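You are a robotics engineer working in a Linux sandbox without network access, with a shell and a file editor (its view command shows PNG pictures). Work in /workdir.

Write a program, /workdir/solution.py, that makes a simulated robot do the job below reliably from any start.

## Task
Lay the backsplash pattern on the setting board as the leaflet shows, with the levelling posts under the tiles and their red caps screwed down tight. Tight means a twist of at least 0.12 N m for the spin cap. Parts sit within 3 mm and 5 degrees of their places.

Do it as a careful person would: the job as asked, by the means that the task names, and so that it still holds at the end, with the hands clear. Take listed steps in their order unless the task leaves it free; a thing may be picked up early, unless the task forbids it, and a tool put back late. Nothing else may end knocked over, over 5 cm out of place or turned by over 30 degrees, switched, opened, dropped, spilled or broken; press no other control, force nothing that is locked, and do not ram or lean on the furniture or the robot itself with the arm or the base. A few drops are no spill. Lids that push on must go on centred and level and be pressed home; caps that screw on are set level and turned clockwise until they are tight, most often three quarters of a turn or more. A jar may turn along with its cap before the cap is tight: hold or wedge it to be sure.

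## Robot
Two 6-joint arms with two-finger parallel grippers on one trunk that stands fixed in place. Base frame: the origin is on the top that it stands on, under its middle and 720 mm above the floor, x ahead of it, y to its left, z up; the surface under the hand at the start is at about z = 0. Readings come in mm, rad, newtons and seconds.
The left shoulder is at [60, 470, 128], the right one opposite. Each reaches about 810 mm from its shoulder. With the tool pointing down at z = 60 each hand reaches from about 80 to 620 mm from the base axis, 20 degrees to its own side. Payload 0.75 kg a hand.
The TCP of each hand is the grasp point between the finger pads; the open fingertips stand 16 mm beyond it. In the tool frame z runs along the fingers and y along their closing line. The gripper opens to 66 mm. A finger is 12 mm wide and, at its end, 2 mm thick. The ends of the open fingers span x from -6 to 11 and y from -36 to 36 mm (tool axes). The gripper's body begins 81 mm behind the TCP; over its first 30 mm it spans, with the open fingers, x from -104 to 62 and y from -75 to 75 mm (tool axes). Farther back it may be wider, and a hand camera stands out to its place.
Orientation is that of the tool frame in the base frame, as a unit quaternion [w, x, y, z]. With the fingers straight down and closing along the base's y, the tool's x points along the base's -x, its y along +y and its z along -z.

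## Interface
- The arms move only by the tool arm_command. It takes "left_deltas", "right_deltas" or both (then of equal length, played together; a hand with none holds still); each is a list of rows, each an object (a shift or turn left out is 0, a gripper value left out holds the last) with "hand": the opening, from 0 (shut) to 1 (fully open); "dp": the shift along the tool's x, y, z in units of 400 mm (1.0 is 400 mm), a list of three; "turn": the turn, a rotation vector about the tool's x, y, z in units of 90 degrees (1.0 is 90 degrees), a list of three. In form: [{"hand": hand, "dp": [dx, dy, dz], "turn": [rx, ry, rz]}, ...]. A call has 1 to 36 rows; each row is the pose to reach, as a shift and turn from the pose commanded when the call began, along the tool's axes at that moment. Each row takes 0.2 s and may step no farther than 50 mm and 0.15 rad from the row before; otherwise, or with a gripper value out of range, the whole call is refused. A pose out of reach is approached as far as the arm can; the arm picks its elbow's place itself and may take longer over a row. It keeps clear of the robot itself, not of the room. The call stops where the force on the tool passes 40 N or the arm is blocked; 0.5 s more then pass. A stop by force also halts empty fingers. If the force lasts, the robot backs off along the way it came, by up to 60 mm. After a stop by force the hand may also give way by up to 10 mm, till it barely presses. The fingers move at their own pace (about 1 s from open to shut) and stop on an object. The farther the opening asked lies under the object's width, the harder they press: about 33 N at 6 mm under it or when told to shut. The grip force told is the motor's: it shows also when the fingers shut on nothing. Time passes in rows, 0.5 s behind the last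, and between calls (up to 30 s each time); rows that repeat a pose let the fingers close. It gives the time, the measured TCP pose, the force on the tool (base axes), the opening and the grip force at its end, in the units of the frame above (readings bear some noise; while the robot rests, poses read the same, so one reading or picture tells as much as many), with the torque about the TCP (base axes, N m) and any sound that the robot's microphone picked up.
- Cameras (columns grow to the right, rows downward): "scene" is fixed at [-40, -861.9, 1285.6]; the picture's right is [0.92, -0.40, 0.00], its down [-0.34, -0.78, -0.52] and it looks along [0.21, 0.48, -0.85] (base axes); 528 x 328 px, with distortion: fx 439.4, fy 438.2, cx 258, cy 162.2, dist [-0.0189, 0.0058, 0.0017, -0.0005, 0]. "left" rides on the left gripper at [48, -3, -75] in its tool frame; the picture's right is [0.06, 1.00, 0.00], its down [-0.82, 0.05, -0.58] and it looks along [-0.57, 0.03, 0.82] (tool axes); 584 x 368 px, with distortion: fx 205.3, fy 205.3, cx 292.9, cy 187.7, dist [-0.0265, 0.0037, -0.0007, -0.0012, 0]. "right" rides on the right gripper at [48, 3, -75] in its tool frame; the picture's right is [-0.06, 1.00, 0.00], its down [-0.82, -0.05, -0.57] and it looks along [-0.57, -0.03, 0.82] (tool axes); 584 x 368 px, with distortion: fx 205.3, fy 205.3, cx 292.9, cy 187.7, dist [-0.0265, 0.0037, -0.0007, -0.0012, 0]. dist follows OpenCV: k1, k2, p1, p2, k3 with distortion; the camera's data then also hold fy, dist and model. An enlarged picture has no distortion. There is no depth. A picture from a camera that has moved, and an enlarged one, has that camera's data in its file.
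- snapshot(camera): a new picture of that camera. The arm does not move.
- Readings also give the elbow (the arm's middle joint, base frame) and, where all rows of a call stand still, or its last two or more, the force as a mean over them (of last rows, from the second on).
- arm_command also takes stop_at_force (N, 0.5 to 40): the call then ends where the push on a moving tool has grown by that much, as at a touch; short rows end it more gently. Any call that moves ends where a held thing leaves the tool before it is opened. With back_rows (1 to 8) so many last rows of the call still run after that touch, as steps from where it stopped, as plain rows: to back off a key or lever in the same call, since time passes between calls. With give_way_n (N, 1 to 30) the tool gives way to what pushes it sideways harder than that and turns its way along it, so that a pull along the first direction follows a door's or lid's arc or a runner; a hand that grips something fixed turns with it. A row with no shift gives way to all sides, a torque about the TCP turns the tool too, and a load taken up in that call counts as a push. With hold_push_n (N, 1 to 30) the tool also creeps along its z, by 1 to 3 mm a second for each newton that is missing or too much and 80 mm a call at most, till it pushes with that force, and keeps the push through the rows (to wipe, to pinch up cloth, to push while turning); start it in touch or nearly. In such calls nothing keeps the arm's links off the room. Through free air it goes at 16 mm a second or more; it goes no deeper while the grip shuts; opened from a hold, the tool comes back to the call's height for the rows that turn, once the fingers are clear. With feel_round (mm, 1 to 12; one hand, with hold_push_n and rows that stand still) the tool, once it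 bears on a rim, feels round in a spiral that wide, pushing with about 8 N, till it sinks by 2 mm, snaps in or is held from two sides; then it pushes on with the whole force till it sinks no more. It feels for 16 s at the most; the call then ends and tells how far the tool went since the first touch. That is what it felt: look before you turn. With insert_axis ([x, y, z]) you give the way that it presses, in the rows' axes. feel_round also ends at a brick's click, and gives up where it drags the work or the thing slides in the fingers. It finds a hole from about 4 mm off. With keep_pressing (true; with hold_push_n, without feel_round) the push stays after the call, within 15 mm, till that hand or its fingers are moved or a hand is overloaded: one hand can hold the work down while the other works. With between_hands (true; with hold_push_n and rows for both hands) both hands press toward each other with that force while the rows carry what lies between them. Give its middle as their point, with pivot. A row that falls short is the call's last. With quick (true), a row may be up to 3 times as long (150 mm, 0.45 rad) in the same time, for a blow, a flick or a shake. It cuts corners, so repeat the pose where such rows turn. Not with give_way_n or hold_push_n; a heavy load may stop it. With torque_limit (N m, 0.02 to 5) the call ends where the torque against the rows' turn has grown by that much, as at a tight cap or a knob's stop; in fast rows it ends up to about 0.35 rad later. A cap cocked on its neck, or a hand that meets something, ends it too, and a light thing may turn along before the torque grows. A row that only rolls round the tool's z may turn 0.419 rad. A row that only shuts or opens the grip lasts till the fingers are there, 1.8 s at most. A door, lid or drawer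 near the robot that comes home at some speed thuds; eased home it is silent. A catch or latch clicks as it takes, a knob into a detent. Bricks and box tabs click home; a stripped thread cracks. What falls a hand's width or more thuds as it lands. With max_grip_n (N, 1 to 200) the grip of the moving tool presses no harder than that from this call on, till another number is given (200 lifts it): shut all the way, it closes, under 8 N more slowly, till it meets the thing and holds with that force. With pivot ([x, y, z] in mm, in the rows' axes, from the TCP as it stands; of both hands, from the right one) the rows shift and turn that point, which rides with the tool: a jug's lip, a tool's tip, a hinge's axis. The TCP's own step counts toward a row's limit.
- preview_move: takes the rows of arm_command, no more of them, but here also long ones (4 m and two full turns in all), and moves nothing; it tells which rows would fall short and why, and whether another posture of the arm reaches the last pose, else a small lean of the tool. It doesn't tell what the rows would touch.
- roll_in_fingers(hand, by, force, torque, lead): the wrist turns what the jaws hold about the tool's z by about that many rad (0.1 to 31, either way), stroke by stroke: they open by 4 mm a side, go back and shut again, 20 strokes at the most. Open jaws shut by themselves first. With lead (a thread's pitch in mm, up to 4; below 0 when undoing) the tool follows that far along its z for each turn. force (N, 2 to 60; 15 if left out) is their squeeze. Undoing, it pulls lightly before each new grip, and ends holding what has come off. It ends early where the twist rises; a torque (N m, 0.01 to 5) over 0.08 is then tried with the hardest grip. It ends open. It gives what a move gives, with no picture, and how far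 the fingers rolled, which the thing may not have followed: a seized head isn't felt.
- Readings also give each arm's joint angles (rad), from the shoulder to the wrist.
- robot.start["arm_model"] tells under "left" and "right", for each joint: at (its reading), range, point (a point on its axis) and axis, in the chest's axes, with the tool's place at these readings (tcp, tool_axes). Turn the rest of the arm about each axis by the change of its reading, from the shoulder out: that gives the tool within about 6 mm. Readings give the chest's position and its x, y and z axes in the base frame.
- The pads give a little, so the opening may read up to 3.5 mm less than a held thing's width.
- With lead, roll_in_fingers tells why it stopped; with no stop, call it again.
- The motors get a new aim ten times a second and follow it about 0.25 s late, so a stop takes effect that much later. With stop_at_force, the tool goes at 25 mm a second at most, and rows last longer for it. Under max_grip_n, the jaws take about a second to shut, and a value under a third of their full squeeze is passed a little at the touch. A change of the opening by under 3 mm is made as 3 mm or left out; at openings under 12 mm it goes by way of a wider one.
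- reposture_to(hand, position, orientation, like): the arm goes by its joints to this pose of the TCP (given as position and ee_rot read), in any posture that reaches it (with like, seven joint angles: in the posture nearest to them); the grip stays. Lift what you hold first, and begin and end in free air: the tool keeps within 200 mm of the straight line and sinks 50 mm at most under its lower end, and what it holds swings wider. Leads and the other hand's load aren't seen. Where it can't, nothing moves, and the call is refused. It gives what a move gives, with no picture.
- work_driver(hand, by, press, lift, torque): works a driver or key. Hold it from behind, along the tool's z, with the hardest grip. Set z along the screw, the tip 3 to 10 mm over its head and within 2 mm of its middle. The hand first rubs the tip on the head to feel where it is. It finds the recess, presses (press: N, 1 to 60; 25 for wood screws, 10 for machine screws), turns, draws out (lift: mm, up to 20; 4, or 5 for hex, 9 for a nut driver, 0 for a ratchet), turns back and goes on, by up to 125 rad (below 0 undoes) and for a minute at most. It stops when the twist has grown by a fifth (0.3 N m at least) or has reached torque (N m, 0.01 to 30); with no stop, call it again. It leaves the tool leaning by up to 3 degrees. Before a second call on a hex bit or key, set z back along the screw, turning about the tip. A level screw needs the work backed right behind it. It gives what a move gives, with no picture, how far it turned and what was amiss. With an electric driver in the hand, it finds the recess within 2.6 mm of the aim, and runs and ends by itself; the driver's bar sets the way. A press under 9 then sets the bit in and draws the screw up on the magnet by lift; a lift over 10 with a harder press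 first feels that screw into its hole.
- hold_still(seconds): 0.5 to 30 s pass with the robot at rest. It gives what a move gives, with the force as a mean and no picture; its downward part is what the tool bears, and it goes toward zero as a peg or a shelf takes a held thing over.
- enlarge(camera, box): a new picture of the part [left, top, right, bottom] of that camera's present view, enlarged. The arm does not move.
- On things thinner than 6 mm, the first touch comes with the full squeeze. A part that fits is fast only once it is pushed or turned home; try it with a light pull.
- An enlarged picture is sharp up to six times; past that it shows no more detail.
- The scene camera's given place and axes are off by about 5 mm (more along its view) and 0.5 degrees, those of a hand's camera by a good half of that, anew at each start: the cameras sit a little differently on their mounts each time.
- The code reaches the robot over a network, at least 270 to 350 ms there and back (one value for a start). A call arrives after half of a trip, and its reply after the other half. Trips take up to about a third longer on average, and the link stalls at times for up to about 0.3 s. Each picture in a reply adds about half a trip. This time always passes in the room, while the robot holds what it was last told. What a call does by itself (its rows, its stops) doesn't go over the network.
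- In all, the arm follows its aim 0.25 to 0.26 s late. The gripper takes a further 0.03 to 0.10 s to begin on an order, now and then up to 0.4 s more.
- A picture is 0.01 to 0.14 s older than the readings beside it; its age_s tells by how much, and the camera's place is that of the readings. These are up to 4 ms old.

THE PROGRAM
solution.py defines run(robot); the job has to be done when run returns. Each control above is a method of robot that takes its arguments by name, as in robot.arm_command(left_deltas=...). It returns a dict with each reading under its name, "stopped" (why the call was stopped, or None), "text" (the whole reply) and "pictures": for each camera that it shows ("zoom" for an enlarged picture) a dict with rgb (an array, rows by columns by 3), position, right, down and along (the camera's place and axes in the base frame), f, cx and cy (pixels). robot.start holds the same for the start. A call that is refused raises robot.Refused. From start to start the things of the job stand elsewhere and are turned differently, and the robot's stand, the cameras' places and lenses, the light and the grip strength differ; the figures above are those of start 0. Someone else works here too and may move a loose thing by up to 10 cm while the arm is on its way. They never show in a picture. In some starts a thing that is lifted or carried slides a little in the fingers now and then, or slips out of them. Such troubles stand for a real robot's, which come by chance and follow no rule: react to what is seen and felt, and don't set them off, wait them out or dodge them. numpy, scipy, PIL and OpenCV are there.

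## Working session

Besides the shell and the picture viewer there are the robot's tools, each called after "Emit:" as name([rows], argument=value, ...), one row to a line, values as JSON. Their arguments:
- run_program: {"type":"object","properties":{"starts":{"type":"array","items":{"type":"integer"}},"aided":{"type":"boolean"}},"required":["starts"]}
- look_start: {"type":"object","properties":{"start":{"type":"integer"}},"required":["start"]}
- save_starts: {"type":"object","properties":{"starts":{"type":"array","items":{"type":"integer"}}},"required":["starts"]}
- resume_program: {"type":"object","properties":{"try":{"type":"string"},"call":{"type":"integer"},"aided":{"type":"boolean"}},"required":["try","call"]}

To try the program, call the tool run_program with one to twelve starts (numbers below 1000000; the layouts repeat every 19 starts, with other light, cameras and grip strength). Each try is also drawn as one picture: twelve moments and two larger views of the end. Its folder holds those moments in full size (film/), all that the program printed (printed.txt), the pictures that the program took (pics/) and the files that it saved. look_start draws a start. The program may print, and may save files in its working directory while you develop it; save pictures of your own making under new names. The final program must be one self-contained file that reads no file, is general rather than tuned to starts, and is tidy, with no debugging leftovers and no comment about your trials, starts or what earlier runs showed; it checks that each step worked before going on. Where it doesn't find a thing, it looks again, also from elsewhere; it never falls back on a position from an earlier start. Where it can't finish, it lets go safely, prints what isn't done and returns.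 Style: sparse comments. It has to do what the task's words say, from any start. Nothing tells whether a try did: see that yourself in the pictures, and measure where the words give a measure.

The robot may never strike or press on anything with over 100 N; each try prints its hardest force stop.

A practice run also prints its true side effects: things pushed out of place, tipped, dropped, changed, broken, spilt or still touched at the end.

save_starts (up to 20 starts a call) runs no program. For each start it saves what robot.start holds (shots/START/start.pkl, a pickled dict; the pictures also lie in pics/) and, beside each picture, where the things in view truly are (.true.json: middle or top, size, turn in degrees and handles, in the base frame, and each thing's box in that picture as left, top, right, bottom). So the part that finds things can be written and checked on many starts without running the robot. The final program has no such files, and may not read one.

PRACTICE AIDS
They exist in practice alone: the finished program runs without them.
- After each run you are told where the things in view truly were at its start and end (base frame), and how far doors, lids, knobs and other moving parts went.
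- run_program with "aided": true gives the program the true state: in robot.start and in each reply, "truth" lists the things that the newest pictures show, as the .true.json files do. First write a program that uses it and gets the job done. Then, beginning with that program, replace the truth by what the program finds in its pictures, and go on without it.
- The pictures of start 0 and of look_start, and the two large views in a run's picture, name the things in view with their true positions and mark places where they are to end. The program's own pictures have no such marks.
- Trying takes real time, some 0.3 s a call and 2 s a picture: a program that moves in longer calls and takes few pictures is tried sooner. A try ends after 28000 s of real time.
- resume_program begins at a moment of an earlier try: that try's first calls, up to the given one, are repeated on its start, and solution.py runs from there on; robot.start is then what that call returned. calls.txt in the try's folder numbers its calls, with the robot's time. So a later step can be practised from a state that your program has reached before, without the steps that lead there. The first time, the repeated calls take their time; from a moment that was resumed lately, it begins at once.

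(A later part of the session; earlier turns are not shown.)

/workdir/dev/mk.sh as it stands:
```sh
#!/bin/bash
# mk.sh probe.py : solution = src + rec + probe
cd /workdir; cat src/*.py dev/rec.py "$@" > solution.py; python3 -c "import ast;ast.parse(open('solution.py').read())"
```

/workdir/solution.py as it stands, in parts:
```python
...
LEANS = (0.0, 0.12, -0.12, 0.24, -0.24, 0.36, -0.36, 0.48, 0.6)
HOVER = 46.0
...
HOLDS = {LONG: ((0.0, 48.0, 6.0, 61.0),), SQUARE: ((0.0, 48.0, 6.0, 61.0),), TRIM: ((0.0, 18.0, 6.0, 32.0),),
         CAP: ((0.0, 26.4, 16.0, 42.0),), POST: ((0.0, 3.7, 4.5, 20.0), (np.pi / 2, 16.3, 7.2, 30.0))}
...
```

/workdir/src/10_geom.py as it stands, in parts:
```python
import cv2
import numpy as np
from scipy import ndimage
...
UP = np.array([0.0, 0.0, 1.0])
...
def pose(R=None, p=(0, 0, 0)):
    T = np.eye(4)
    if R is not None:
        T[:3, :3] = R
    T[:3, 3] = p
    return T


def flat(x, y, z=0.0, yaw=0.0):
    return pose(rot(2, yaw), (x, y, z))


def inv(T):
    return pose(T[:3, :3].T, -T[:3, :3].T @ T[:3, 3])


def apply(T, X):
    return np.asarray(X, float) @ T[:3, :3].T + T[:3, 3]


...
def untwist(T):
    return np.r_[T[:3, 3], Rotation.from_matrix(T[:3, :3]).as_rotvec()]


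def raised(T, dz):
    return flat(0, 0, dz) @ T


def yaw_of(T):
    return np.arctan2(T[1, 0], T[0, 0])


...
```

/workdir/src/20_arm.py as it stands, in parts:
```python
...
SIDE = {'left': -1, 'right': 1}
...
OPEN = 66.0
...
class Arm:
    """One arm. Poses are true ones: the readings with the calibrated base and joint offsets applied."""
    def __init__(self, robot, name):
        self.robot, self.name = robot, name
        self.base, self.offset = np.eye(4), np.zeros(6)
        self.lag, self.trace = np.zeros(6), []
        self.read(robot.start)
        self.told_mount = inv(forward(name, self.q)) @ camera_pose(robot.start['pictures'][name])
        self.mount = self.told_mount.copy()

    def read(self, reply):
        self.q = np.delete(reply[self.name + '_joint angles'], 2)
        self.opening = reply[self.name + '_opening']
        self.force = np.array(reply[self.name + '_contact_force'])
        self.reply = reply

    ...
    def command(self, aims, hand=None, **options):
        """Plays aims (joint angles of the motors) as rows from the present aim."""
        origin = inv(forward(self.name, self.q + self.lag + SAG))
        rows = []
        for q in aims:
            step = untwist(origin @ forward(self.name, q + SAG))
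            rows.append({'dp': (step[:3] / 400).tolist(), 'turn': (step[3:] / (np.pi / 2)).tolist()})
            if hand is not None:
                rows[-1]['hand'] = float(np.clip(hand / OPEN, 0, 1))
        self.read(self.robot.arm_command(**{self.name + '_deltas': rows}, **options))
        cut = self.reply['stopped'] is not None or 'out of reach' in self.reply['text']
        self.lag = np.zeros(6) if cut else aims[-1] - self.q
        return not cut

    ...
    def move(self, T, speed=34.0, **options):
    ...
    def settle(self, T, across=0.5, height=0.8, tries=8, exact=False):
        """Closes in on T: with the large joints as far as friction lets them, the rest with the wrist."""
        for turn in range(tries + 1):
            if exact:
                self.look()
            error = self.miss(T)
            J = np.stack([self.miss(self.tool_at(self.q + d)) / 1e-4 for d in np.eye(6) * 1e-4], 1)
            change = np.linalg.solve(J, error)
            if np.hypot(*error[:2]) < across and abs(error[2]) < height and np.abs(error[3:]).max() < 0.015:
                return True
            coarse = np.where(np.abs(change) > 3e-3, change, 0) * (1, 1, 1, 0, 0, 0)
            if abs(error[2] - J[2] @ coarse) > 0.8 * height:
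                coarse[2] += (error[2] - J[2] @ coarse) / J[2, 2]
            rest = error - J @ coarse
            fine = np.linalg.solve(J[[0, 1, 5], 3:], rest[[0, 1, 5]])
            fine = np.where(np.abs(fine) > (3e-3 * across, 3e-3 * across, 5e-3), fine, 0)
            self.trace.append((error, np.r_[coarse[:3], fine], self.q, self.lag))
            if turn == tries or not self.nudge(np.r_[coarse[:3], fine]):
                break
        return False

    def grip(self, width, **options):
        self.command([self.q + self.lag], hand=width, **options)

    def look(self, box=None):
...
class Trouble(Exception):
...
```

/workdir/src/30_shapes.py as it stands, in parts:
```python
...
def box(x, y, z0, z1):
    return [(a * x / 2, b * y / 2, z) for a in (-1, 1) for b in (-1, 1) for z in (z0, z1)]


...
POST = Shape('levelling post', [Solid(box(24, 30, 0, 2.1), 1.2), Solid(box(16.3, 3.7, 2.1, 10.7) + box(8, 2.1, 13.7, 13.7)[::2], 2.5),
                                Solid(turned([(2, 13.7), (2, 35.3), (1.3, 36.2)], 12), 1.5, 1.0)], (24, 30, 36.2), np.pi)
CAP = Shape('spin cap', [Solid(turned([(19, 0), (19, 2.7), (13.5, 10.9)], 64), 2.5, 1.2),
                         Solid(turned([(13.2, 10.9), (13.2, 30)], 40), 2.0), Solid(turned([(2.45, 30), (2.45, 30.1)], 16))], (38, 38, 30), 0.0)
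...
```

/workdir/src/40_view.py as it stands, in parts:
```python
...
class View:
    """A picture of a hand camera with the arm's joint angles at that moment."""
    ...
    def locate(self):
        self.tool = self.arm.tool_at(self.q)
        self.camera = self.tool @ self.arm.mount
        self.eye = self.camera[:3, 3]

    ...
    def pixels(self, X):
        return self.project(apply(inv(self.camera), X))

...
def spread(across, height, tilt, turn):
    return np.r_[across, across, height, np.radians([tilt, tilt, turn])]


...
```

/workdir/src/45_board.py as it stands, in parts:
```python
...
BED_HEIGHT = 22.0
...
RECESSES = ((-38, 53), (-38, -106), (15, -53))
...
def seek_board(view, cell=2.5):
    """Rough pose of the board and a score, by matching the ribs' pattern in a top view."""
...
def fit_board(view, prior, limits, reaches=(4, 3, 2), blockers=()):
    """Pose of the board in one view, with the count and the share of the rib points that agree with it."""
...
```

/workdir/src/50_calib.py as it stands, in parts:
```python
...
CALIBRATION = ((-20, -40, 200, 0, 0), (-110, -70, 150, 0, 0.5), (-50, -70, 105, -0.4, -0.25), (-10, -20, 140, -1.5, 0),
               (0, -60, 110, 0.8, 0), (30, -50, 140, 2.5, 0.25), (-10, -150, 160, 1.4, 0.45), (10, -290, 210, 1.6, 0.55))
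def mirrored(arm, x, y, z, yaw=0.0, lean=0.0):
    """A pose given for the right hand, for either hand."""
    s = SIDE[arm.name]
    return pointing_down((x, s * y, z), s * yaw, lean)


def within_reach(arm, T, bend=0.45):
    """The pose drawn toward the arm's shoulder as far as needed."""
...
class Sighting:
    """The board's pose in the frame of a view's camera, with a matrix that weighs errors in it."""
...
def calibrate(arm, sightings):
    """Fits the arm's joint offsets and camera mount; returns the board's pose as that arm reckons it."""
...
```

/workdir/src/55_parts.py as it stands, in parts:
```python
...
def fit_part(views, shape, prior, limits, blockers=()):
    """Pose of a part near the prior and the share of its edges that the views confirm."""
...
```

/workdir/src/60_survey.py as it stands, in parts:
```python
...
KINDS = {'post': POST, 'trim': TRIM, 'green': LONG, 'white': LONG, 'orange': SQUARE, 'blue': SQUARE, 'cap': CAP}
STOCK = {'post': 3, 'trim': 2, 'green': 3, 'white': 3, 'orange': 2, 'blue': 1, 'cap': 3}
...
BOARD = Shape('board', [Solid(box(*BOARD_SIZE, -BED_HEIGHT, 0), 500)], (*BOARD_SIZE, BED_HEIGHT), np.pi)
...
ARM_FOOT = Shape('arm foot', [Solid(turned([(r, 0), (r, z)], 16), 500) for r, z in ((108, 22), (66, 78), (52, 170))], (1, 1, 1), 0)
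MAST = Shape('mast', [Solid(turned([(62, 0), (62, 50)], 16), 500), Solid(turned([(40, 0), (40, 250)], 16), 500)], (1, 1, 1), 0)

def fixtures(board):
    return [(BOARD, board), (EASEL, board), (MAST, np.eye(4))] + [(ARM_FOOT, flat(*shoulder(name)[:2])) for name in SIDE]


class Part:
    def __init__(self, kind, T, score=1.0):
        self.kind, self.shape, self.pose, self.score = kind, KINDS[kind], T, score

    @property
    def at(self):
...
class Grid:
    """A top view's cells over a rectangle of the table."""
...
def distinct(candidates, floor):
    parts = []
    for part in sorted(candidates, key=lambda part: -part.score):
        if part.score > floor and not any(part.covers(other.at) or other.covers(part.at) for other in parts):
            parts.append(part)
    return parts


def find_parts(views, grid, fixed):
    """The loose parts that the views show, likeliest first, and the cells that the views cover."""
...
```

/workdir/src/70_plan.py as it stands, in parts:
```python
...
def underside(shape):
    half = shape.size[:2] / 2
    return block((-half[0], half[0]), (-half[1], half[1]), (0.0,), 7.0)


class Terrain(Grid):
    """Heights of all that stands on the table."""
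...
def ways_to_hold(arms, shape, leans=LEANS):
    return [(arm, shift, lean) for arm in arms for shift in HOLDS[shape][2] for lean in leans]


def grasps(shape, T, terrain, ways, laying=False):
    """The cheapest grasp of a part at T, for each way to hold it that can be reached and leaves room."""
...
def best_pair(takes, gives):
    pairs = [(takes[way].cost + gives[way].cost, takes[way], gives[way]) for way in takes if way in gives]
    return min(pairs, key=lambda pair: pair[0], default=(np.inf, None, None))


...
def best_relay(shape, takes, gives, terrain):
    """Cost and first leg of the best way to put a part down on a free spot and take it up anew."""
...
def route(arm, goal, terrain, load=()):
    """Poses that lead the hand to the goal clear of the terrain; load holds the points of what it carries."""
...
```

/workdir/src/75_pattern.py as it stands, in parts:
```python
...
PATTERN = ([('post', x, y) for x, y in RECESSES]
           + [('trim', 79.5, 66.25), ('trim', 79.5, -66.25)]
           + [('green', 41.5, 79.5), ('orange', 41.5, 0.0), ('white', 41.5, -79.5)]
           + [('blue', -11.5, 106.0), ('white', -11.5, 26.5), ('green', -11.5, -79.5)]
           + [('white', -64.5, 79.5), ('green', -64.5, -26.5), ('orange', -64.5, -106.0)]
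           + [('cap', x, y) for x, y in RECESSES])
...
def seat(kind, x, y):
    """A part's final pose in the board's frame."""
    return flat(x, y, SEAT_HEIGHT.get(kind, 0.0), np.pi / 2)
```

View /tmp/m.png

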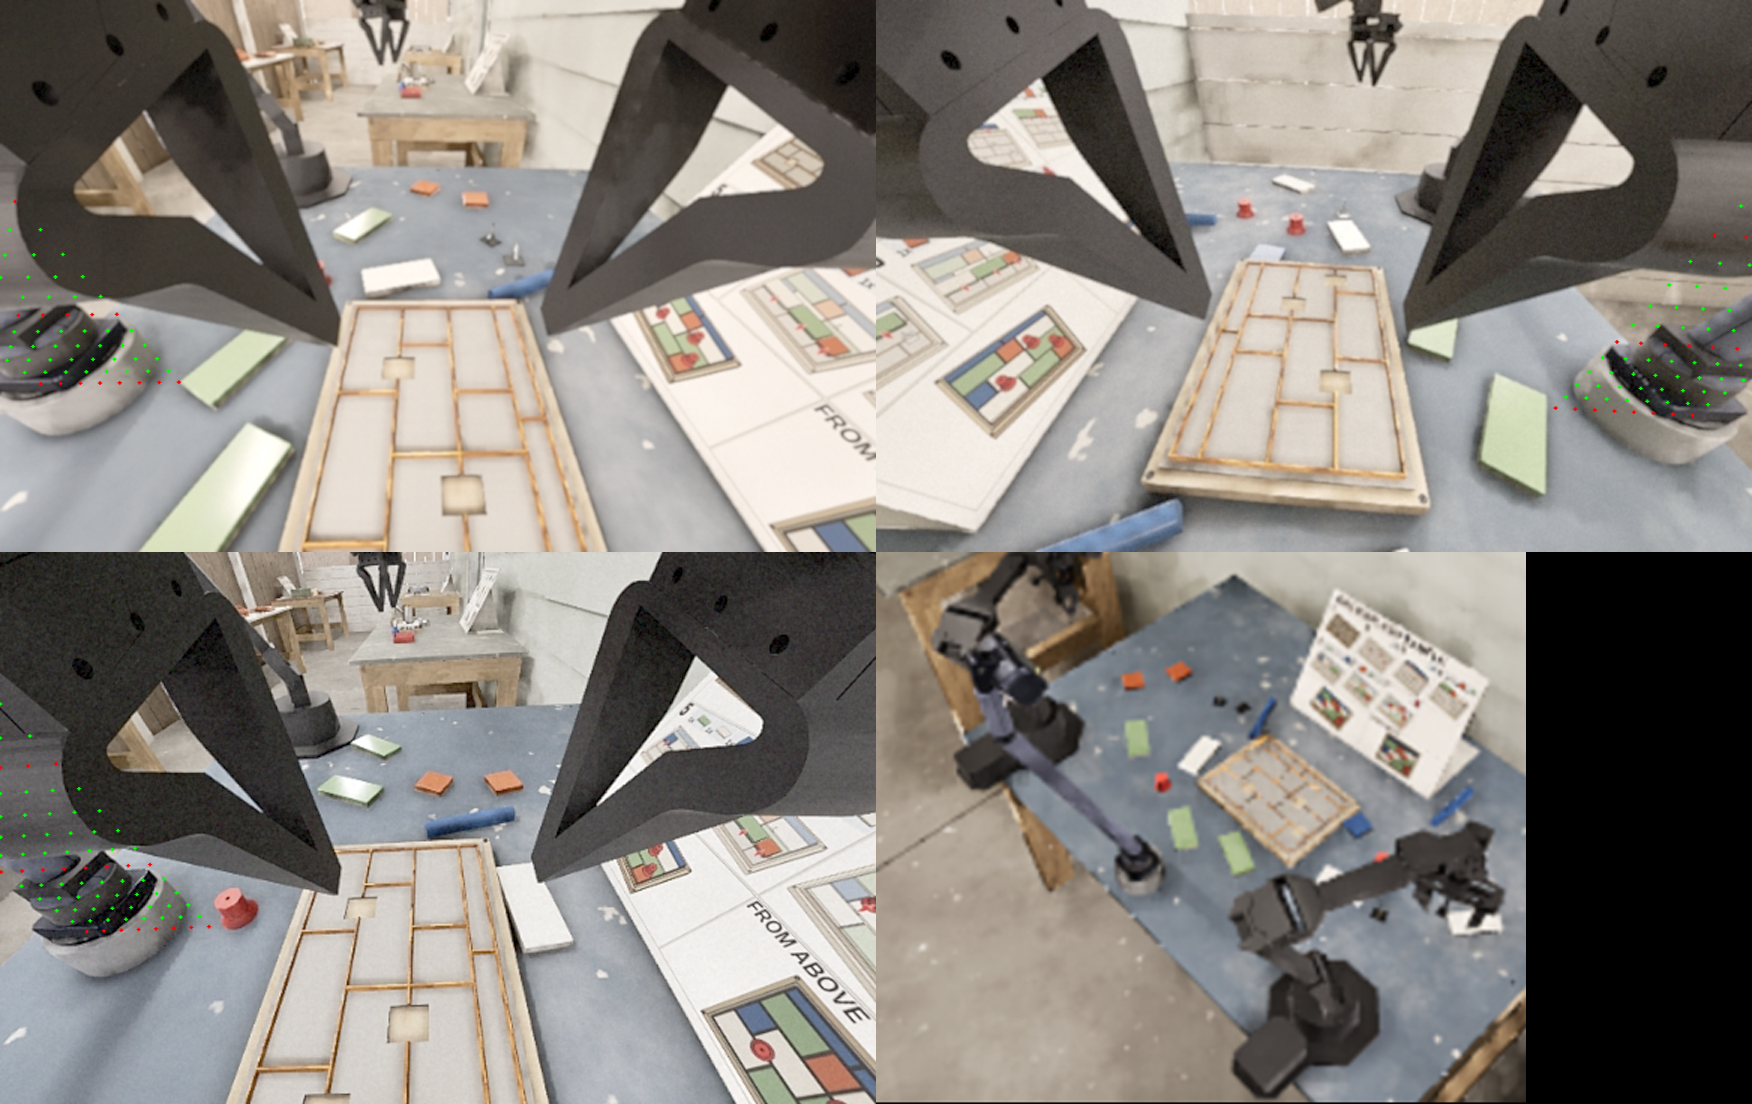

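```bash
cd /workdir
sed -i 's/Solid(turned(\[(40, 0), (40, 250)\], 16), 500)/Solid(turned([(40, 0), (40, 600)], 16), 500)/' src/60_survey.py
cat > src/80_job.py <<'E'

# ---------------------------------------------------------------- the job

# Place, height, yaw and lean of the right hand; mirrored for the left.
SURVEY = ((330, -110, 230, 1.57, 0.3), (350, -130, 230, 1.57, 0), (350, -250, 240, 1.57, 0), (350, -370, 240, 1.57, 0),
          (370, -490, 240, 1.57, 0), (380, -610, 240, 1.57, 0), (440, -420, 240, 0, 0.25), (400, -230, 240, 0, 0.25),
          (300, -330, 240, 0, 0), (190, -200, 240, 0, 0))
REST = (260, -560, 240, 0.3)


def close_up(arm, shape, T, margin=12.0):
    """An enlarged picture of the place where a part should be."""
    here = copy.copy(arm.wide)
    here.q = arm.q
    here.locate()
    uv = here.pixels(apply(T, box(*(shape.size[:2] + 2 * margin), 0, shape.size[2])))
    low, high = np.clip([uv.min(0) - 4, uv.max(0) + 4], 0, (here.width - 1, here.height - 1))
    return arm.look([*low, *high] if (high - low).min() > 20 else None)


class Job:
    def __init__(self, robot):
        self.robot, self.arms = robot, [Arm(robot, name) for name in ('right', 'left')]
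        self.board, self.loose, self.laid = None, [], []
        self.out = set(self.arms)

    # -- getting about

    def things(self, without=None):
        return fixtures(self.board) + [(part.shape, part.pose) for part in self.loose + self.laid if part is not without]

    def terrain(self, without=None):
        return Terrain(self.board, self.things(without))

    def park(self, arm):
        if arm in self.out:
            for T in route(arm, mirrored(arm, *REST), self.terrain()):
                arm.move(T, hand=OPEN)
            self.out.discard(arm)

    def travel(self, arm, goal, load=(), **options):
        for other in self.arms:
            if other is not arm:
                self.park(other)
        self.out.add(arm)
        stops = route(arm, goal, self.terrain(), load)
        done = all(arm.move(T, **options) for T in stops)
        if not done:
            say('  travel stopped', arm.reply['text'][:300])
        return done

    # -- finding things

    def get_bearings(self):
        """Calibrates both arms on the board and finds the parts."""
        self.board = max((seek_board(arm.wide) for arm in self.arms), key=lambda found: found[1])[0]
        boards, views = [], []
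        for arm in self.arms:
            sightings = []
            for dx, dy, *rest in CALIBRATION:
                T = within_reach(arm, mirrored(arm, self.board[0, 3] + dx, SIDE[arm.name] * self.board[1, 3] + dy, *rest))
                if T is not None and self.travel(arm, T, hand=OPEN):
                    sightings.append(Sighting(arm.look()))
            sightings = [sighting for sighting in sightings if sighting.good]
            if len(sightings) < 4:
                raise Trouble('the setting board was not found')
            boards.append(calibrate(arm, sightings))
            self.board = flat(*boards[0][:2, 3], BED_HEIGHT, yaw_of(boards[0]))
            arm.base = self.board @ inv(boards[-1])
            views += self.views_from(arm, SURVEY)
        self.board = flat(*np.mean([T[:2, 3] for T in boards], axis=0), BED_HEIGHT, np.mean([yaw_of(T) for T in boards]))
        for arm, T in zip(self.arms, boards):
            arm.base = self.board @ inv(T)
        for view in views:
            view.locate()
        self.take_stock(views)

    def views_from(self, arm, stations):
        poses = [within_reach(arm, mirrored(arm, *station)) for station in stations]
        return [arm.look() for T in poses if T is not None and self.travel(arm, T, hand=OPEN)]

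    def survey(self, near=None):
        """Looks over the table anew, all of it or the part near a point."""
        views = []
        for arm in sorted(self.arms, key=lambda arm: arm not in self.out):
            spots = [apply(mirrored(arm, *station), (-10, 0, station[2]))[:2] for station in SURVEY]
            views += self.views_from(arm, [s for s, spot in zip(SURVEY, spots) if near is None or np.linalg.norm(spot - near) < 240])
        self.take_stock(views, near)

    def take_stock(self, views, near=None):
        x, y = self.board[:2, 3]
        low, high = np.array([40, y - 640]), np.array([x + 420, y + 640])
        if near is not None:
            low, high = np.maximum(low, near - 230), np.minimum(high, near + 230)
        grid = Grid(low, high, 1.5)
        found, known = find_parts(views, grid, fixtures(self.board) + [(part.shape, part.pose) for part in self.laid])
        if near is not None:
            found = [part for part in found if np.linalg.norm(part.at - near) < 160]
            found = distinct(found + [part for part in self.loose if np.linalg.norm(part.at - near) >= 160], 0.0)
        found.sort(key=lambda part: -part.score)
        self.loose = [part for kind in KINDS for part in [part for part in found if part.kind == kind][:self.wanted(kind)]]
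        say('stock', near, len(self.loose), [(p.kind[:2], *p.at.astype(int).tolist(), round(float(p.score), 2)) for p in self.loose])

    def wanted(self, kind):
        return STOCK[kind] - sum(part.kind == kind for part in self.laid)

    def inspect(self, arm, part):
        """Measures a part that lies under the hand; tells whether it is there."""
        view = close_up(arm, part.shape, part.pose)
        blockers = [(shape, T) for shape, T in self.things(part) if shape is BOARD or shape is CAP]
        T, share = fit_part([view], part.shape, part.pose, spread(2.5, 0.3, 0.1, 4 if part.shape.period else 0.1), blockers)
        say('  inspect', part.kind, 'share %.2f' % share, untwist(inv(part.pose) @ T) * (1, 1, 1, 57, 57, 57))
        self.robot.note('inspect', part.kind, T, share)
        if share > 0.6:
            part.pose, part.score = flat(*T[:2, 3], part.pose[2, 3].round(), yaw_of(T)), 2.0
        return share > 0.6

    # -- handling

    def plan(self, kind, target):
        """The part to fetch, its grasp, the grasp at the far end, and whether that end is the target."""
        shape = KINDS[kind]
        upright = [(part.shape, part.pose) for part in self.laid if part.shape in (POST, CAP)]
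        ground = Terrain(self.board, fixtures(self.board) + [(part.shape, part.pose) for part in self.loose] + upright)
        goal, leans = (raised(target, 22), (0.0,)) if shape is CAP else (target, LEANS[:7])
        gives = grasps(shape, goal, ground, ways_to_hold(self.arms, shape, leans), laying=True)
        choices = []
        for part in (part for part in self.loose if part.kind == kind):
            terrain = self.terrain(part)
            takes = grasps(shape, part.pose, terrain, [way for way in ways_to_hold(self.arms, shape) if way not in part.failed])
            choices.append((best_pair(takes, gives), part, takes, terrain))
        choices.sort(key=lambda choice: choice[0][0])
        for (cost, take, give), part, takes, terrain in choices:
            relay = best_relay(shape, takes, gives, terrain) if cost > 5 else (np.inf, None, None)
            if relay[0] + 4 < cost:
                return part, relay[1], relay[2], False
            if take is not None:
                return part, take, give, True
        return None

    def pick(self, part, grasp):
        """Takes the part up; returns its pose in the tool's frame, or None."""
        arm, before = grasp.arm, part.pose
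        if not self.travel(arm, raised(grasp.pose @ grasp.tool, HOVER), hand=grasp.opening):
            part.failed.add(grasp.way)
            return None
        if not self.inspect(arm, part):
            self.survey(part.at)
            return None
        shift = untwist(inv(before) @ part.pose)
        if np.hypot(*shift[:2]) > 5 or abs(shift[5]) > 0.12:
            return None
        lying = part.pose @ inv(before) @ grasp.pose
        tool = lying @ grasp.tool
        above = raised(tool, part.shape.size[2] * (part.shape is not POST) + 11 * (part.shape is POST) - HOLDS[part.shape][1] + 5)
        arm.move(above, 12)
        arm.settle(above, (grasp.opening - grasp.width) / 7, 2.0, 3)
        arm.move(tool, 5)
        arm.settle(tool, 2.0, 0.7, 3)
        miss = arm.miss(tool)
        if miss[2] > -2.5:
            arm.grip(0.0)
        say('  pick miss', miss[:3], 'opening', arm.opening, 'force', arm.reply[arm.name + '_gripper_force'])
        held = pads_square(inv(arm.tool) @ lying)
        if not grasp.width - 4.5 < arm.opening < grasp.width + 2.5:
            arm.grip(grasp.opening)
            arm.move(raised(tool, HOVER), 15)
            part.tries += 1
            if part.tries % 2 == 0:
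                part.failed.add(grasp.way)
            return None
        self.loose.remove(part)
        arm.move(raised(tool, 6), 5)
        arm.move(raised(tool, HOVER), 15)
        return self.in_hand(arm, part, held)

    def in_hand(self, arm, part, held):
        """Measures how the part sits in the fingers; None if it is gone."""
        if arm.opening < HOLDS[part.shape][0] - (2.6 if part.shape is POST else 5):
            say('  gone', arm.opening)
            return None
        view = close_up(arm, part.shape, arm.tool @ held, 6)
        for slack in (1, 3):
            limits = np.r_[1.2 * slack, 0.4, 0.5 * slack ** 1.5, np.radians([0.5, 1.2 * slack, 0.7])]
            T, share = fit_part([view], part.shape, view.tool @ held, limits)
            say('  in hand', 'share %.2f' % share, untwist(inv(view.tool @ held) @ T) * (1, 1, 1, 57, 57, 57), arm.opening)
            self.robot.note('hand', part.kind, T, share, held)
            if share > 0.72:
                break
        return inv(view.tool) @ T if share > 0.55 else held

    def let_go(self, arm, part, play):
        arm.grip(HOLDS[part.shape][0] + play)
        here = arm.tool
        arm.move(raised(here, 8), 4)
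        arm.move(within_reach(arm, raised(here, HOVER), 0.25), 12)

    def set_down(self, part, held, grasp):
        """Puts the part on a free spot of the table."""
        arm, tool = grasp.arm, grasp.pose @ inv(held)
        self.travel(arm, raised(tool, HOVER), apply(held, underside(part.shape)))
        arm.move(raised(tool, 6), 12)
        arm.move(raised(tool, -1), 3)
        arm.settle(raised(tool, -0.5), 5.0, 1.0, 2)
        T = arm.tool @ held
        part.pose = flat(*T[:2, 3], 0, yaw_of(T))
        part.failed = set()
        self.loose.append(part)
        self.let_go(arm, part, grasp.opening - grasp.width)

    def board_from(self, arm, load):
        """The board's pose as this hand's camera sees it from where it is."""
        view = arm.look()
        blockers = [(part.shape, part.pose) for part in self.laid] + [(shape, view.tool @ held) for shape, held in load]
        T, count, share = fit_board(view, self.board, spread(0.7, 0.4, 0.15, 0.15), (3, 2), blockers)
        say('  board', count, '%.2f' % share, untwist(inv(self.board) @ T) * (1, 1, 1, 57, 57, 57))
        return T if count > 40 and share > 0.6 else self.board

    def dodge(self, place, shape):
        """Shift and turn that keep a tile 1 mm off the posts beside its place."""
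        beside = [(y - place[1, 3], np.sign(place[0, 3] - x)) for x, y in RECESSES
                  if abs(x - place[0, 3]) < 30 and abs(y - place[1, 3]) < shape.size[0] / 2 + 8]
        if len(beside) == 2:
            return 0.0, -beside[0][1] / beside[0][0]
        return (beside[0][1] if beside else 0.0), 0.0

    def lay(self, part, held, grasp, place):
        """Sets the held part into its place on the board."""
        arm, shape = grasp.arm, part.shape
        place = flat(*place[:3, 3], yaw_of(inv(self.board) @ grasp.pose))
        hover = raised(self.board @ place, HOVER + 8 * (shape is CAP)) @ inv(held)
        self.travel(arm, within_reach(arm, hover, 0.25), apply(held, underside(shape)))
        held = self.in_hand(arm, part, held)
        if held is None:
            return False
        board = self.board_from(arm, [(shape, held)])
        {POST: self.set_post, CAP: self.screw_cap}.get(shape, self.set_tile)(arm, part, held, board, place)
        view = close_up(arm, shape, board @ place)
        T, share = fit_part([view], shape, board @ place, spread(1.5, 1.0, 1.5, 2.0 if shape.period else 0.1),
                            [(other.shape, other.pose) for other in self.laid if other.shape in (POST, CAP) and shape is not CAP])
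        off = untwist(inv(board @ place) @ T)
        say('  laid share %.2f' % share, off * (1, 1, 1, 57, 57, 57))
        self.robot.note('laid', part.kind, T, share, board @ place)
        part.pose = self.board @ place
        self.laid.append(part)
        return True

    def set_tile(self, arm, part, held, board, place):
        shift, turn = self.dodge(place, part.shape)

        def at(height, away):
            return board @ flat(place[0, 3] + shift * away, place[1, 3], height, yaw_of(place) + turn * away) @ inv(held)

        if shift or turn:
            arm.move(at(37, 2.5), 8)
            arm.settle(at(37, 2.5), 1.3, 3.0, 2)
        arm.move(at(16, 2.0), 10)
        arm.settle(at(16, 2.0), 0.9, 2.0, 3)
        m = arm.miss(at(16, 2.0))
        arm.move(at(6, 1.0), 5)
        arm.settle(at(6, 1.0), 0.9, 2.0, 2)
        m1 = arm.miss(at(6, 1.0))
        arm.move(at(-2, 0.0), 3)
        say('  tile miss', m[:3], m1[:3], 'down', arm.miss(at(0, 0)) * (1, 1, 1, 57, 57, 57), arm.force)
        self.let_go(arm, part, 2.0)

    def set_post(self, arm, part, held, board, place):
        goal = board @ place @ inv(held)
        arm.move(raised(goal, 9), 12)
        arm.settle(raised(goal, 9), 0.4, 1.0, 6)
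        m = arm.miss(raised(goal, 9))
        arm.move(raised(goal, -2), 3)
        say('  post miss', m[:3], 'down', arm.miss(goal) * (1, 1, 1, 57, 57, 57), arm.force)
        if arm.miss(goal)[2] < -1.5:
            arm.command([arm.q + arm.lag] * 2, hold_push_n=4, feel_round=3, insert_axis=(arm.tool[:3, :3].T @ -UP).tolist())
            say('  felt', arm.miss(goal) * (1, 1, 1, 57, 57, 57), arm.reply['stopped'], arm.reply['text'][:260])
        self.let_go(arm, part, 10.0)

    def screw_cap(self, arm, part, held, board, place):
        goal = board @ place @ inv(held)
        arm.move(raised(goal, 25), 12)
        arm.settle(raised(goal, 25), 0.4, 1.0, 6)
        say('  cap above', arm.miss(raised(goal, 25))[:3])
        for z in (18, 12, 6, 0):
            arm.move(raised(goal, z), 3)
            say('  cap down', z, arm.miss(goal) * (1, 1, 1, 57, 57, 57), arm.force)
            if arm.miss(goal)[2] < -z - 3:
                break
        self.robot.note('cap')
        arm.look()
        for _ in range(2):
            arm.read(self.robot.roll_in_fingers(hand=arm.name, by=12, force=15, torque=0.18, lead=2.0))
            say('  rolled', arm.miss(goal)[:3], arm.reply['text'][:400])
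            if arm.reply['stopped']:
                break
        self.let_go(arm, part, 14.0)

    def put(self, kind, place):
        """Brings one part of a kind to its place."""
        for _ in range(10):
            if sum(part.kind == kind for part in self.loose) == 0:
                self.survey()
            plan = self.plan(kind, self.board @ place)
            if plan is None:
                break
            part, take, give, direct = plan
            say('%.0f' % self.arms[0].reply['time_s'], kind, part.at.astype(int), take.arm.name, take.way[1:], 'open', take.opening,
                'to', give.pose[:2, 3].astype(int), direct)
            held = self.pick(part, take)
            if held is None:
                if part not in self.loose:
                    self.survey(part.at)
            elif not direct:
                self.set_down(part, held, give)
            elif self.lay(part, held, give, place):
                return
            else:
                self.survey()
        raise Trouble('a %s could not be brought to its place' % KINDS[kind].name)


def pads_square(held):
    """The pose in the tool's frame that a part takes once the pads have closed on it."""
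    y = np.array([0.0, np.sign(held[1, 1]), 0.0])
    z = held[:3, 2] * (1, 0, 1) / np.hypot(held[0, 2], held[2, 2])
    return pose(np.c_[np.cross(y, z), y, z], held[:3, 3] * (1, 0, 1))
E
python3 - <<'E'
import re
p='/workdir/src/60_survey.py'; s=open(p).read()
s=s.replace("""        self.kind, self.shape, self.pose, self.score = kind, KINDS[kind], T, score
""","""        self.kind, self.shape, self.pose, self.score = kind, KINDS[kind], T, score
        self.failed, self.tries = set(), 0
""")
open(p,'w').write(s)
p='/workdir/src/10_geom.py'; s=open(p).read()
s=s.replace("import cv2\n","import copy\n\nimport cv2\n",1); open(p,'w').write(s)
p='/workdir/src/20_arm.py'; s=open(p).read()
s=s.replace("        self.lag, self.trace = np.zeros(6), []\n","        self.lag = np.zeros(6)\n")
s=s.replace("            self.trace.append((error, np.r_[coarse[:3], fine], self.q, self.lag))\n","")
s=s.replace("        self.mount = self.told_mount.copy()\n","        self.mount = self.told_mount.copy()\n        self.wide = View(robot.start['pictures'][name], self)\n")
open(p,'w').write(s)
E
cat > dev/rec.py <<'E'

import pickle as _pk, time as _tm, os as _os, traceback as _tb, io as _io
np.set_printoptions(precision=2, suppress=True, linewidth=200)
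class Rec:
    def __init__(s, robot): s._r = robot; s.start = robot.start; s.Refused = robot.Refused; s.log = [('start', {}, robot.start)]; s.t0 = _tm.time(); s.n = 0
    def __getattr__(s, name):
        def f(**k):
            s.n += 1
            r = getattr(s._r, name)(**k); s.log.append((name, k, r)); return r
        return f
    def note(s, what, *a): s.log.append(('note', what, a))
    def save(s): _pk.dump(s.log, open('log.pkl', 'wb'))
_out = open('out.txt', 'w')
def say(*a): print(*a, file=_out, flush=True)
def job_state(job):
    pt = lambda p: (p.kind, p.pose, p.score)
    return dict(board=job.board, loose=[pt(p) for p in job.loose], laid=[pt(p) for p in job.laid], out=[a.name for a in job.out],
                arms={a.name: (a.base, a.offset, a.mount, a.told_mount, a.lag) for a in job.arms})
def restore(job, st):
    job.board = st['board']; job.loose = [Part(*p) for p in st['loose']]; job.laid = [Part(*p) for p in st['laid']]
    job.out = {a for a in job.arms if a.name in st['out']}
    for a in job.arms: a.base, a.offset, a.mount, a.told_mount, a.lag = st['arms'][a.name]
def checkpoint(job):
    job.robot.note('state', job_state(job)); say('CHECKPOINT', len(job.laid), 'call', job.robot.n)
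    _pk.dump(job_state(job), open('state%d.pkl' % len(job.laid), 'wb'))
E
cat > dev/j1.py <<'E'
def run(robot):
    robot = Rec(robot)
    try:
        job = Job(robot); job.get_bearings()
        for kind, x, y in PATTERN:
            checkpoint(job); job.put(kind, seat(kind, x, y))
        for a in job.arms: job.park(a)
    except Exception as e:
        say(_tb.format_exc()); print('FAIL', repr(e)[:200])
    finally:
        robot.save(); print('real', round(_tm.time() - robot.t0))
E
dev/mk.sh dev/j1.py
```

```text
(no output)
```

Emit:
run_program(starts=[11,14,3,1], aided=true)

```text
start 11: the program ran to its end; ended at 723 s after 363 calls; force stops 0; side effects: none; picture: runs/010_start11/film.png
truly, at the start (base frame, mm): white long tile middle [293.0, 205.0, 6.0], turned 33.0 degrees; green long tile middle [156.0, -221.0, 6.0], turned 165.0 degrees; orange square tile middle [494.0, -29.0, 6.0], turned -167.0 degrees; blue square tile middle [299.0, -394.0, 6.0], turned 90.0 degrees; white long tile middle [523.0, -410.0, 6.0], turned 55.0 degrees; green long tile middle [529.0, 418.0, 6.0], turned 74.0 degrees; green long tile middle [323.0, 529.0, 6.0], turned -92.0 degrees; orange square tile middle [373.0, 348.0, 6.0], turned -3.0 degrees; white long tile middle [200.0, -411.0, 6.0], turned -59.0 degrees; blue pencil trim middle [438.0, 249.0, 10.0], turned -29.0 degrees; blue pencil trim middle [271.0, -252.0, 10.0], turned -69.0 degrees; levelling post middle [526.0, -154.0, 18.0], turned 145.0 degrees; levelling post middle [486.0, 84.0, 18.0], turned 138.0 degrees; levelling post middle [505.0, 171.0, 18.0], turned 51.0 degrees; spin cap middle [413.0, -326.0, 15.0], turned 18.0 degrees; spin cap middle [526.0, -258.0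, 15.0], turned -2.0 degrees
truly, at the end (base frame, mm): white long tile middle [328.0, 27.0, 28.0], turned -90.0 degrees; green long tile middle [328.0, -80.0, 28.0], turned -90.0 degrees; orange square tile middle [494.0, -29.0, 6.0], turned -167.0 degrees; blue square tile middle [328.0, 106.0, 28.0], turned -180.0 degrees; white long tile middle [382.0, -79.0, 28.0], turned 90.0 degrees; green long tile middle [529.0, 418.0, 6.0], turned 74.0 degrees; green long tile middle [382.0, 80.0, 28.0], turned 90.0 degrees; orange square tile middle [382.0, 0.0, 28.0], turned -90.0 degrees; white long tile middle [200.0, -411.0, 6.0], turned -59.0 degrees; blue pencil trim middle [419.0, 71.0, 34.0], turned -89.0 degrees; blue pencil trim middle [422.0, -64.0, 36.0], turned -90.0 degrees; levelling post middle [302.0, -105.0, 37.0], turned 90.0 degrees; levelling post middle [301.0, 54.0, 37.0], turned -90.0 degrees; spin cap middle [413.0, -326.0, 15.0], turned 18.0 degrees; spin cap middle [526.0, -258.0, 15.0], turned -2.0 degrees; spin cap middle [177.0, 166.0, 15.0], turned -63.0 degrees
FAIL Refused('row 1 steps farther than a row can; nothing moved')
real 896

start 14: the program ran to its end; ended at 1531 s after 613 calls; force stops 0; side effects: none; picture: runs/010_start14/film.png
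truly, at the start (base frame, mm): white long tile middle [233.0, 299.0, 6.0], turned -167.0 degrees; green long tile middle [259.0, -226.0, 6.0], turned 132.0 degrees; orange square tile middle [502.0, 57.0, 6.0], turned 154.0 degrees; blue square tile middle [188.0, -72.0, 6.0], turned 143.0 degrees; white long tile middle [382.0, -333.0, 6.0], turned -21.0 degrees; green long tile middle [364.0, 323.0, 6.0], turned -89.0 degrees; green long tile middle [512.0, 283.0, 6.0], turned -36.0 degrees; orange square tile middle [131.0, 71.0, 6.0], turned 75.0 degrees; white long tile middle [217.0, -402.0, 6.0], turned 57.0 degrees; blue pencil trim middle [473.0, 432.0, 10.0], turned -28.0 degrees; blue pencil trim middle [534.0, -260.0, 10.0], turned -97.0 degrees; levelling post middle [393.0, -192.0, 18.0], turned 4.0 degrees; levelling post middle [467.0, -153.0, 18.0], turned -174.0 degrees; levelling post middle [651.0, -302.0, 18.0], turned 76.0 degrees; spin cap middle [498.0, -56.0, 15.0], turned 155.0 degrees; spin cap middle [337.0, -472.0, 15.0], turned 105.0 degrees
truly, at the end (base frame, mm): white long tile middle [329.0, 26.0, 28.0], turned 90.0 degrees; green long tile middle [328.0, -79.0, 28.0], turned 90.0 degrees; orange square tile middle [275.0, -106.0, 28.0], turned 0.0 degrees; blue square tile middle [329.0, 106.0, 28.0], turned 91.0 degrees; white long tile middle [275.0, 80.0, 28.0], turned 90.0 degrees; green long tile middle [382.0, 79.0, 28.0], turned -90.0 degrees; green long tile middle [275.0, -26.0, 28.0], turned -90.0 degrees; orange square tile middle [382.0, 1.0, 28.0], turned 90.0 degrees; white long tile middle [382.0, -79.0, 28.0], turned 90.0 degrees; blue pencil trim middle [420.0, 66.0, 32.0], turned -90.0 degrees; blue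 pencil trim middle [420.0, -66.0, 32.0], turned -90.0 degrees; levelling post middle [356.0, -52.0, 37.0], turned 90.0 degrees; spin cap middle [356.0, -52.0, 53.0], turned -91.0 degrees; spin cap middle [302.0, -106.0, 53.0], turned -168.0 degrees; spin cap middle [302.0, 53.0, 53.0], turned 38.0 degrees
real 1930

start 3: the program ran to its end; ended at 1044 s after 524 calls; force stops 0; side effects: none; picture: runs/010_start3/film.png
truly, at the start (base frame, mm): white long tile middle [294.0, 159.0, 6.0], turned -165.0 degrees; green long tile middle [175.0, -100.0, 6.0], turned -113.0 degrees; orange square tile middle [430.0, 401.0, 6.0], turned 87.0 degrees; blue square tile middle [411.0, -228.0, 6.0], turned -10.0 degrees; white long tile middle [279.0, -308.0, 6.0], turned 107.0 degrees; green long tile middle [134.0, 28.0, 6.0], turned 62.0 degrees; green long tile middle [222.0, 301.0, 6.0], turned -122.0 degrees; orange square tile middle [328.0, 455.0, 6.0], turned -28.0 degrees; white long tile middle [406.0, -549.0, 6.0], turned -37.0 degrees; blue pencil trim middle [472.0, 141.0, 10.0], turned -156.0 degrees; blue pencil trim middle [594.0, -336.0, 10.0], turned -179.0 degrees; levelling post middle [465.0, 203.0, 18.0], turned -91.0 degrees; levelling post middle [438.0, 258.0, 18.0], turned 36.0 degrees; levelling post middle [285.0, -405.0, 18.0], turned 22.0 degrees; spin cap middle [375.0, -328.0, 15.0], turned -118.0 degrees; spin cap middle [484.0, -382.0, 15.0], turned 6.0 degrees
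truly, at the end (base frame, mm): white long tile middle [327.0, -25.0, 40.0], turned 90.0 degrees; green long tile middle [328.0, -130.0, 28.0], turned -90.0 degrees; orange square tile middle [381.0, -50.0, 28.0], turned 0.0 degrees; blue square tile middle [328.0, 56.0, 28.0], turned 0.0 degrees; white long tile middle [329.0, -23.0, 28.0], turned 90.0 degrees; green long tile middle [382.0, 29.0, 28.0], turned 89.0 degrees; green long tile middle [222.0, 301.0, 6.0], turned -122.0 degrees; orange square tile middle [328.0, 455.0, 6.0], turned -28.0 degrees; white long tile middle [382.0, -129.0, 28.0], turned 90.0 degrees; blue pencil trim middle [420.0, 16.0, 32.0], turned 90.0 degrees; blue pencil trim middle [420.0, -117.0, 32.0], turned 90.0 degrees; levelling post middle [302.0, -156.0, 37.0], turned -89.0 degrees; levelling post middle [355.0, -103.0, 37.0], turned -90.0 degrees; levelling post middle [301.0, 3.0, 37.0], turned 90.0 degrees; spin cap middle [375.0, -328.0, 15.0], turned -118.0 degrees; spin cap middle [484.0, -382.0, 15.0], turned 6.0 degrees
FAIL Trouble('a long tile could not be brought to its place')
real 1301

start 1: the program ran to its end; ended at 1199 s after 596 calls; force stops 0; side effects: none; picture: runs/010_start1/film.png
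truly, at the start (base frame, mm): white long tile middle [156.0, -15.0, 6.0], turned -162.0 degrees; green long tile middle [128.0, -134.0, 6.0], turned 22.0 degrees; orange square tile middle [407.0, 214.0, 6.0], turned 117.0 degrees; blue square tile middle [548.0, -297.0, 6.0], turned 46.0 degrees; white long tile middle [198.0, -285.0, 6.0], turned 4.0 degrees; green long tile middle [137.0, 233.0, 6.0], turned -46.0 degrees; green long tile middle [376.0, 334.0, 6.0], turned -104.0 degrees; orange square tile middle [459.0, 347.0, 6.0], turned 120.0 degrees; white long tile middle [327.0, -239.0, 6.0], turned -105.0 degrees; blue pencil trim middle [427.0, 503.0, 10.0], turned -139.0 degrees; blue pencil trim middle [412.0, -360.0, 10.0], turned 1.0 degrees; levelling post middle [569.0, 315.0, 18.0], turned 116.0 degrees; levelling post middle [518.0, -222.0, 18.0], turned 115.0 degrees; levelling post middle [525.0, 63.0, 18.0], turned -127.0 degrees; spin cap middle [414.0, -250.0, 15.0], turned 123.0 degrees; spin cap middle [399.0, -426.0, 15.0], turned 177.0 degrees
truly, at the end (base frame, mm): white long tile middle [329.0, 27.0, 28.0], turned 90.0 degrees; green long tile middle [328.0, -79.0, 28.0], turned 90.0 degrees; orange square tile middle [382.0, -1.0, 28.0], turned 90.0 degrees; blue square tile middle [328.0, 110.0, 30.0], turned -180.0 degrees; white long tile middle [275.0, 80.0, 28.0], turned 90.0 degrees; green long tile middle [382.0, 80.0, 28.0], turned -90.0 degrees; green long tile middle [275.0, -26.0, 28.0], turned -90.0 degrees; orange square tile middle [275.0, -106.0, 28.0], turned 0.0 degrees; white long tile middle [382.0, -79.0, 28.0], turned -90.0 degrees; blue pencil trim middle [420.0, 66.0, 32.0], turned 90.0 degrees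; blue pencil trim middle [420.0, -62.0, 35.0], turned 89.0 degrees; levelling post middle [302.0, 53.0, 37.0], turned -91.0 degrees; levelling post middle [354.0, -54.0, 37.0], turned -90.0 degrees; spin cap middle [414.0, -250.0, 15.0], turned 123.0 degrees; spin cap middle [399.0, -426.0, 15.0], turned 177.0 degrees; spin cap middle [302.0, 53.0, 53.0], turned 169.0 degrees
FAIL Trouble('a pose is out of reach')
real 1537
```

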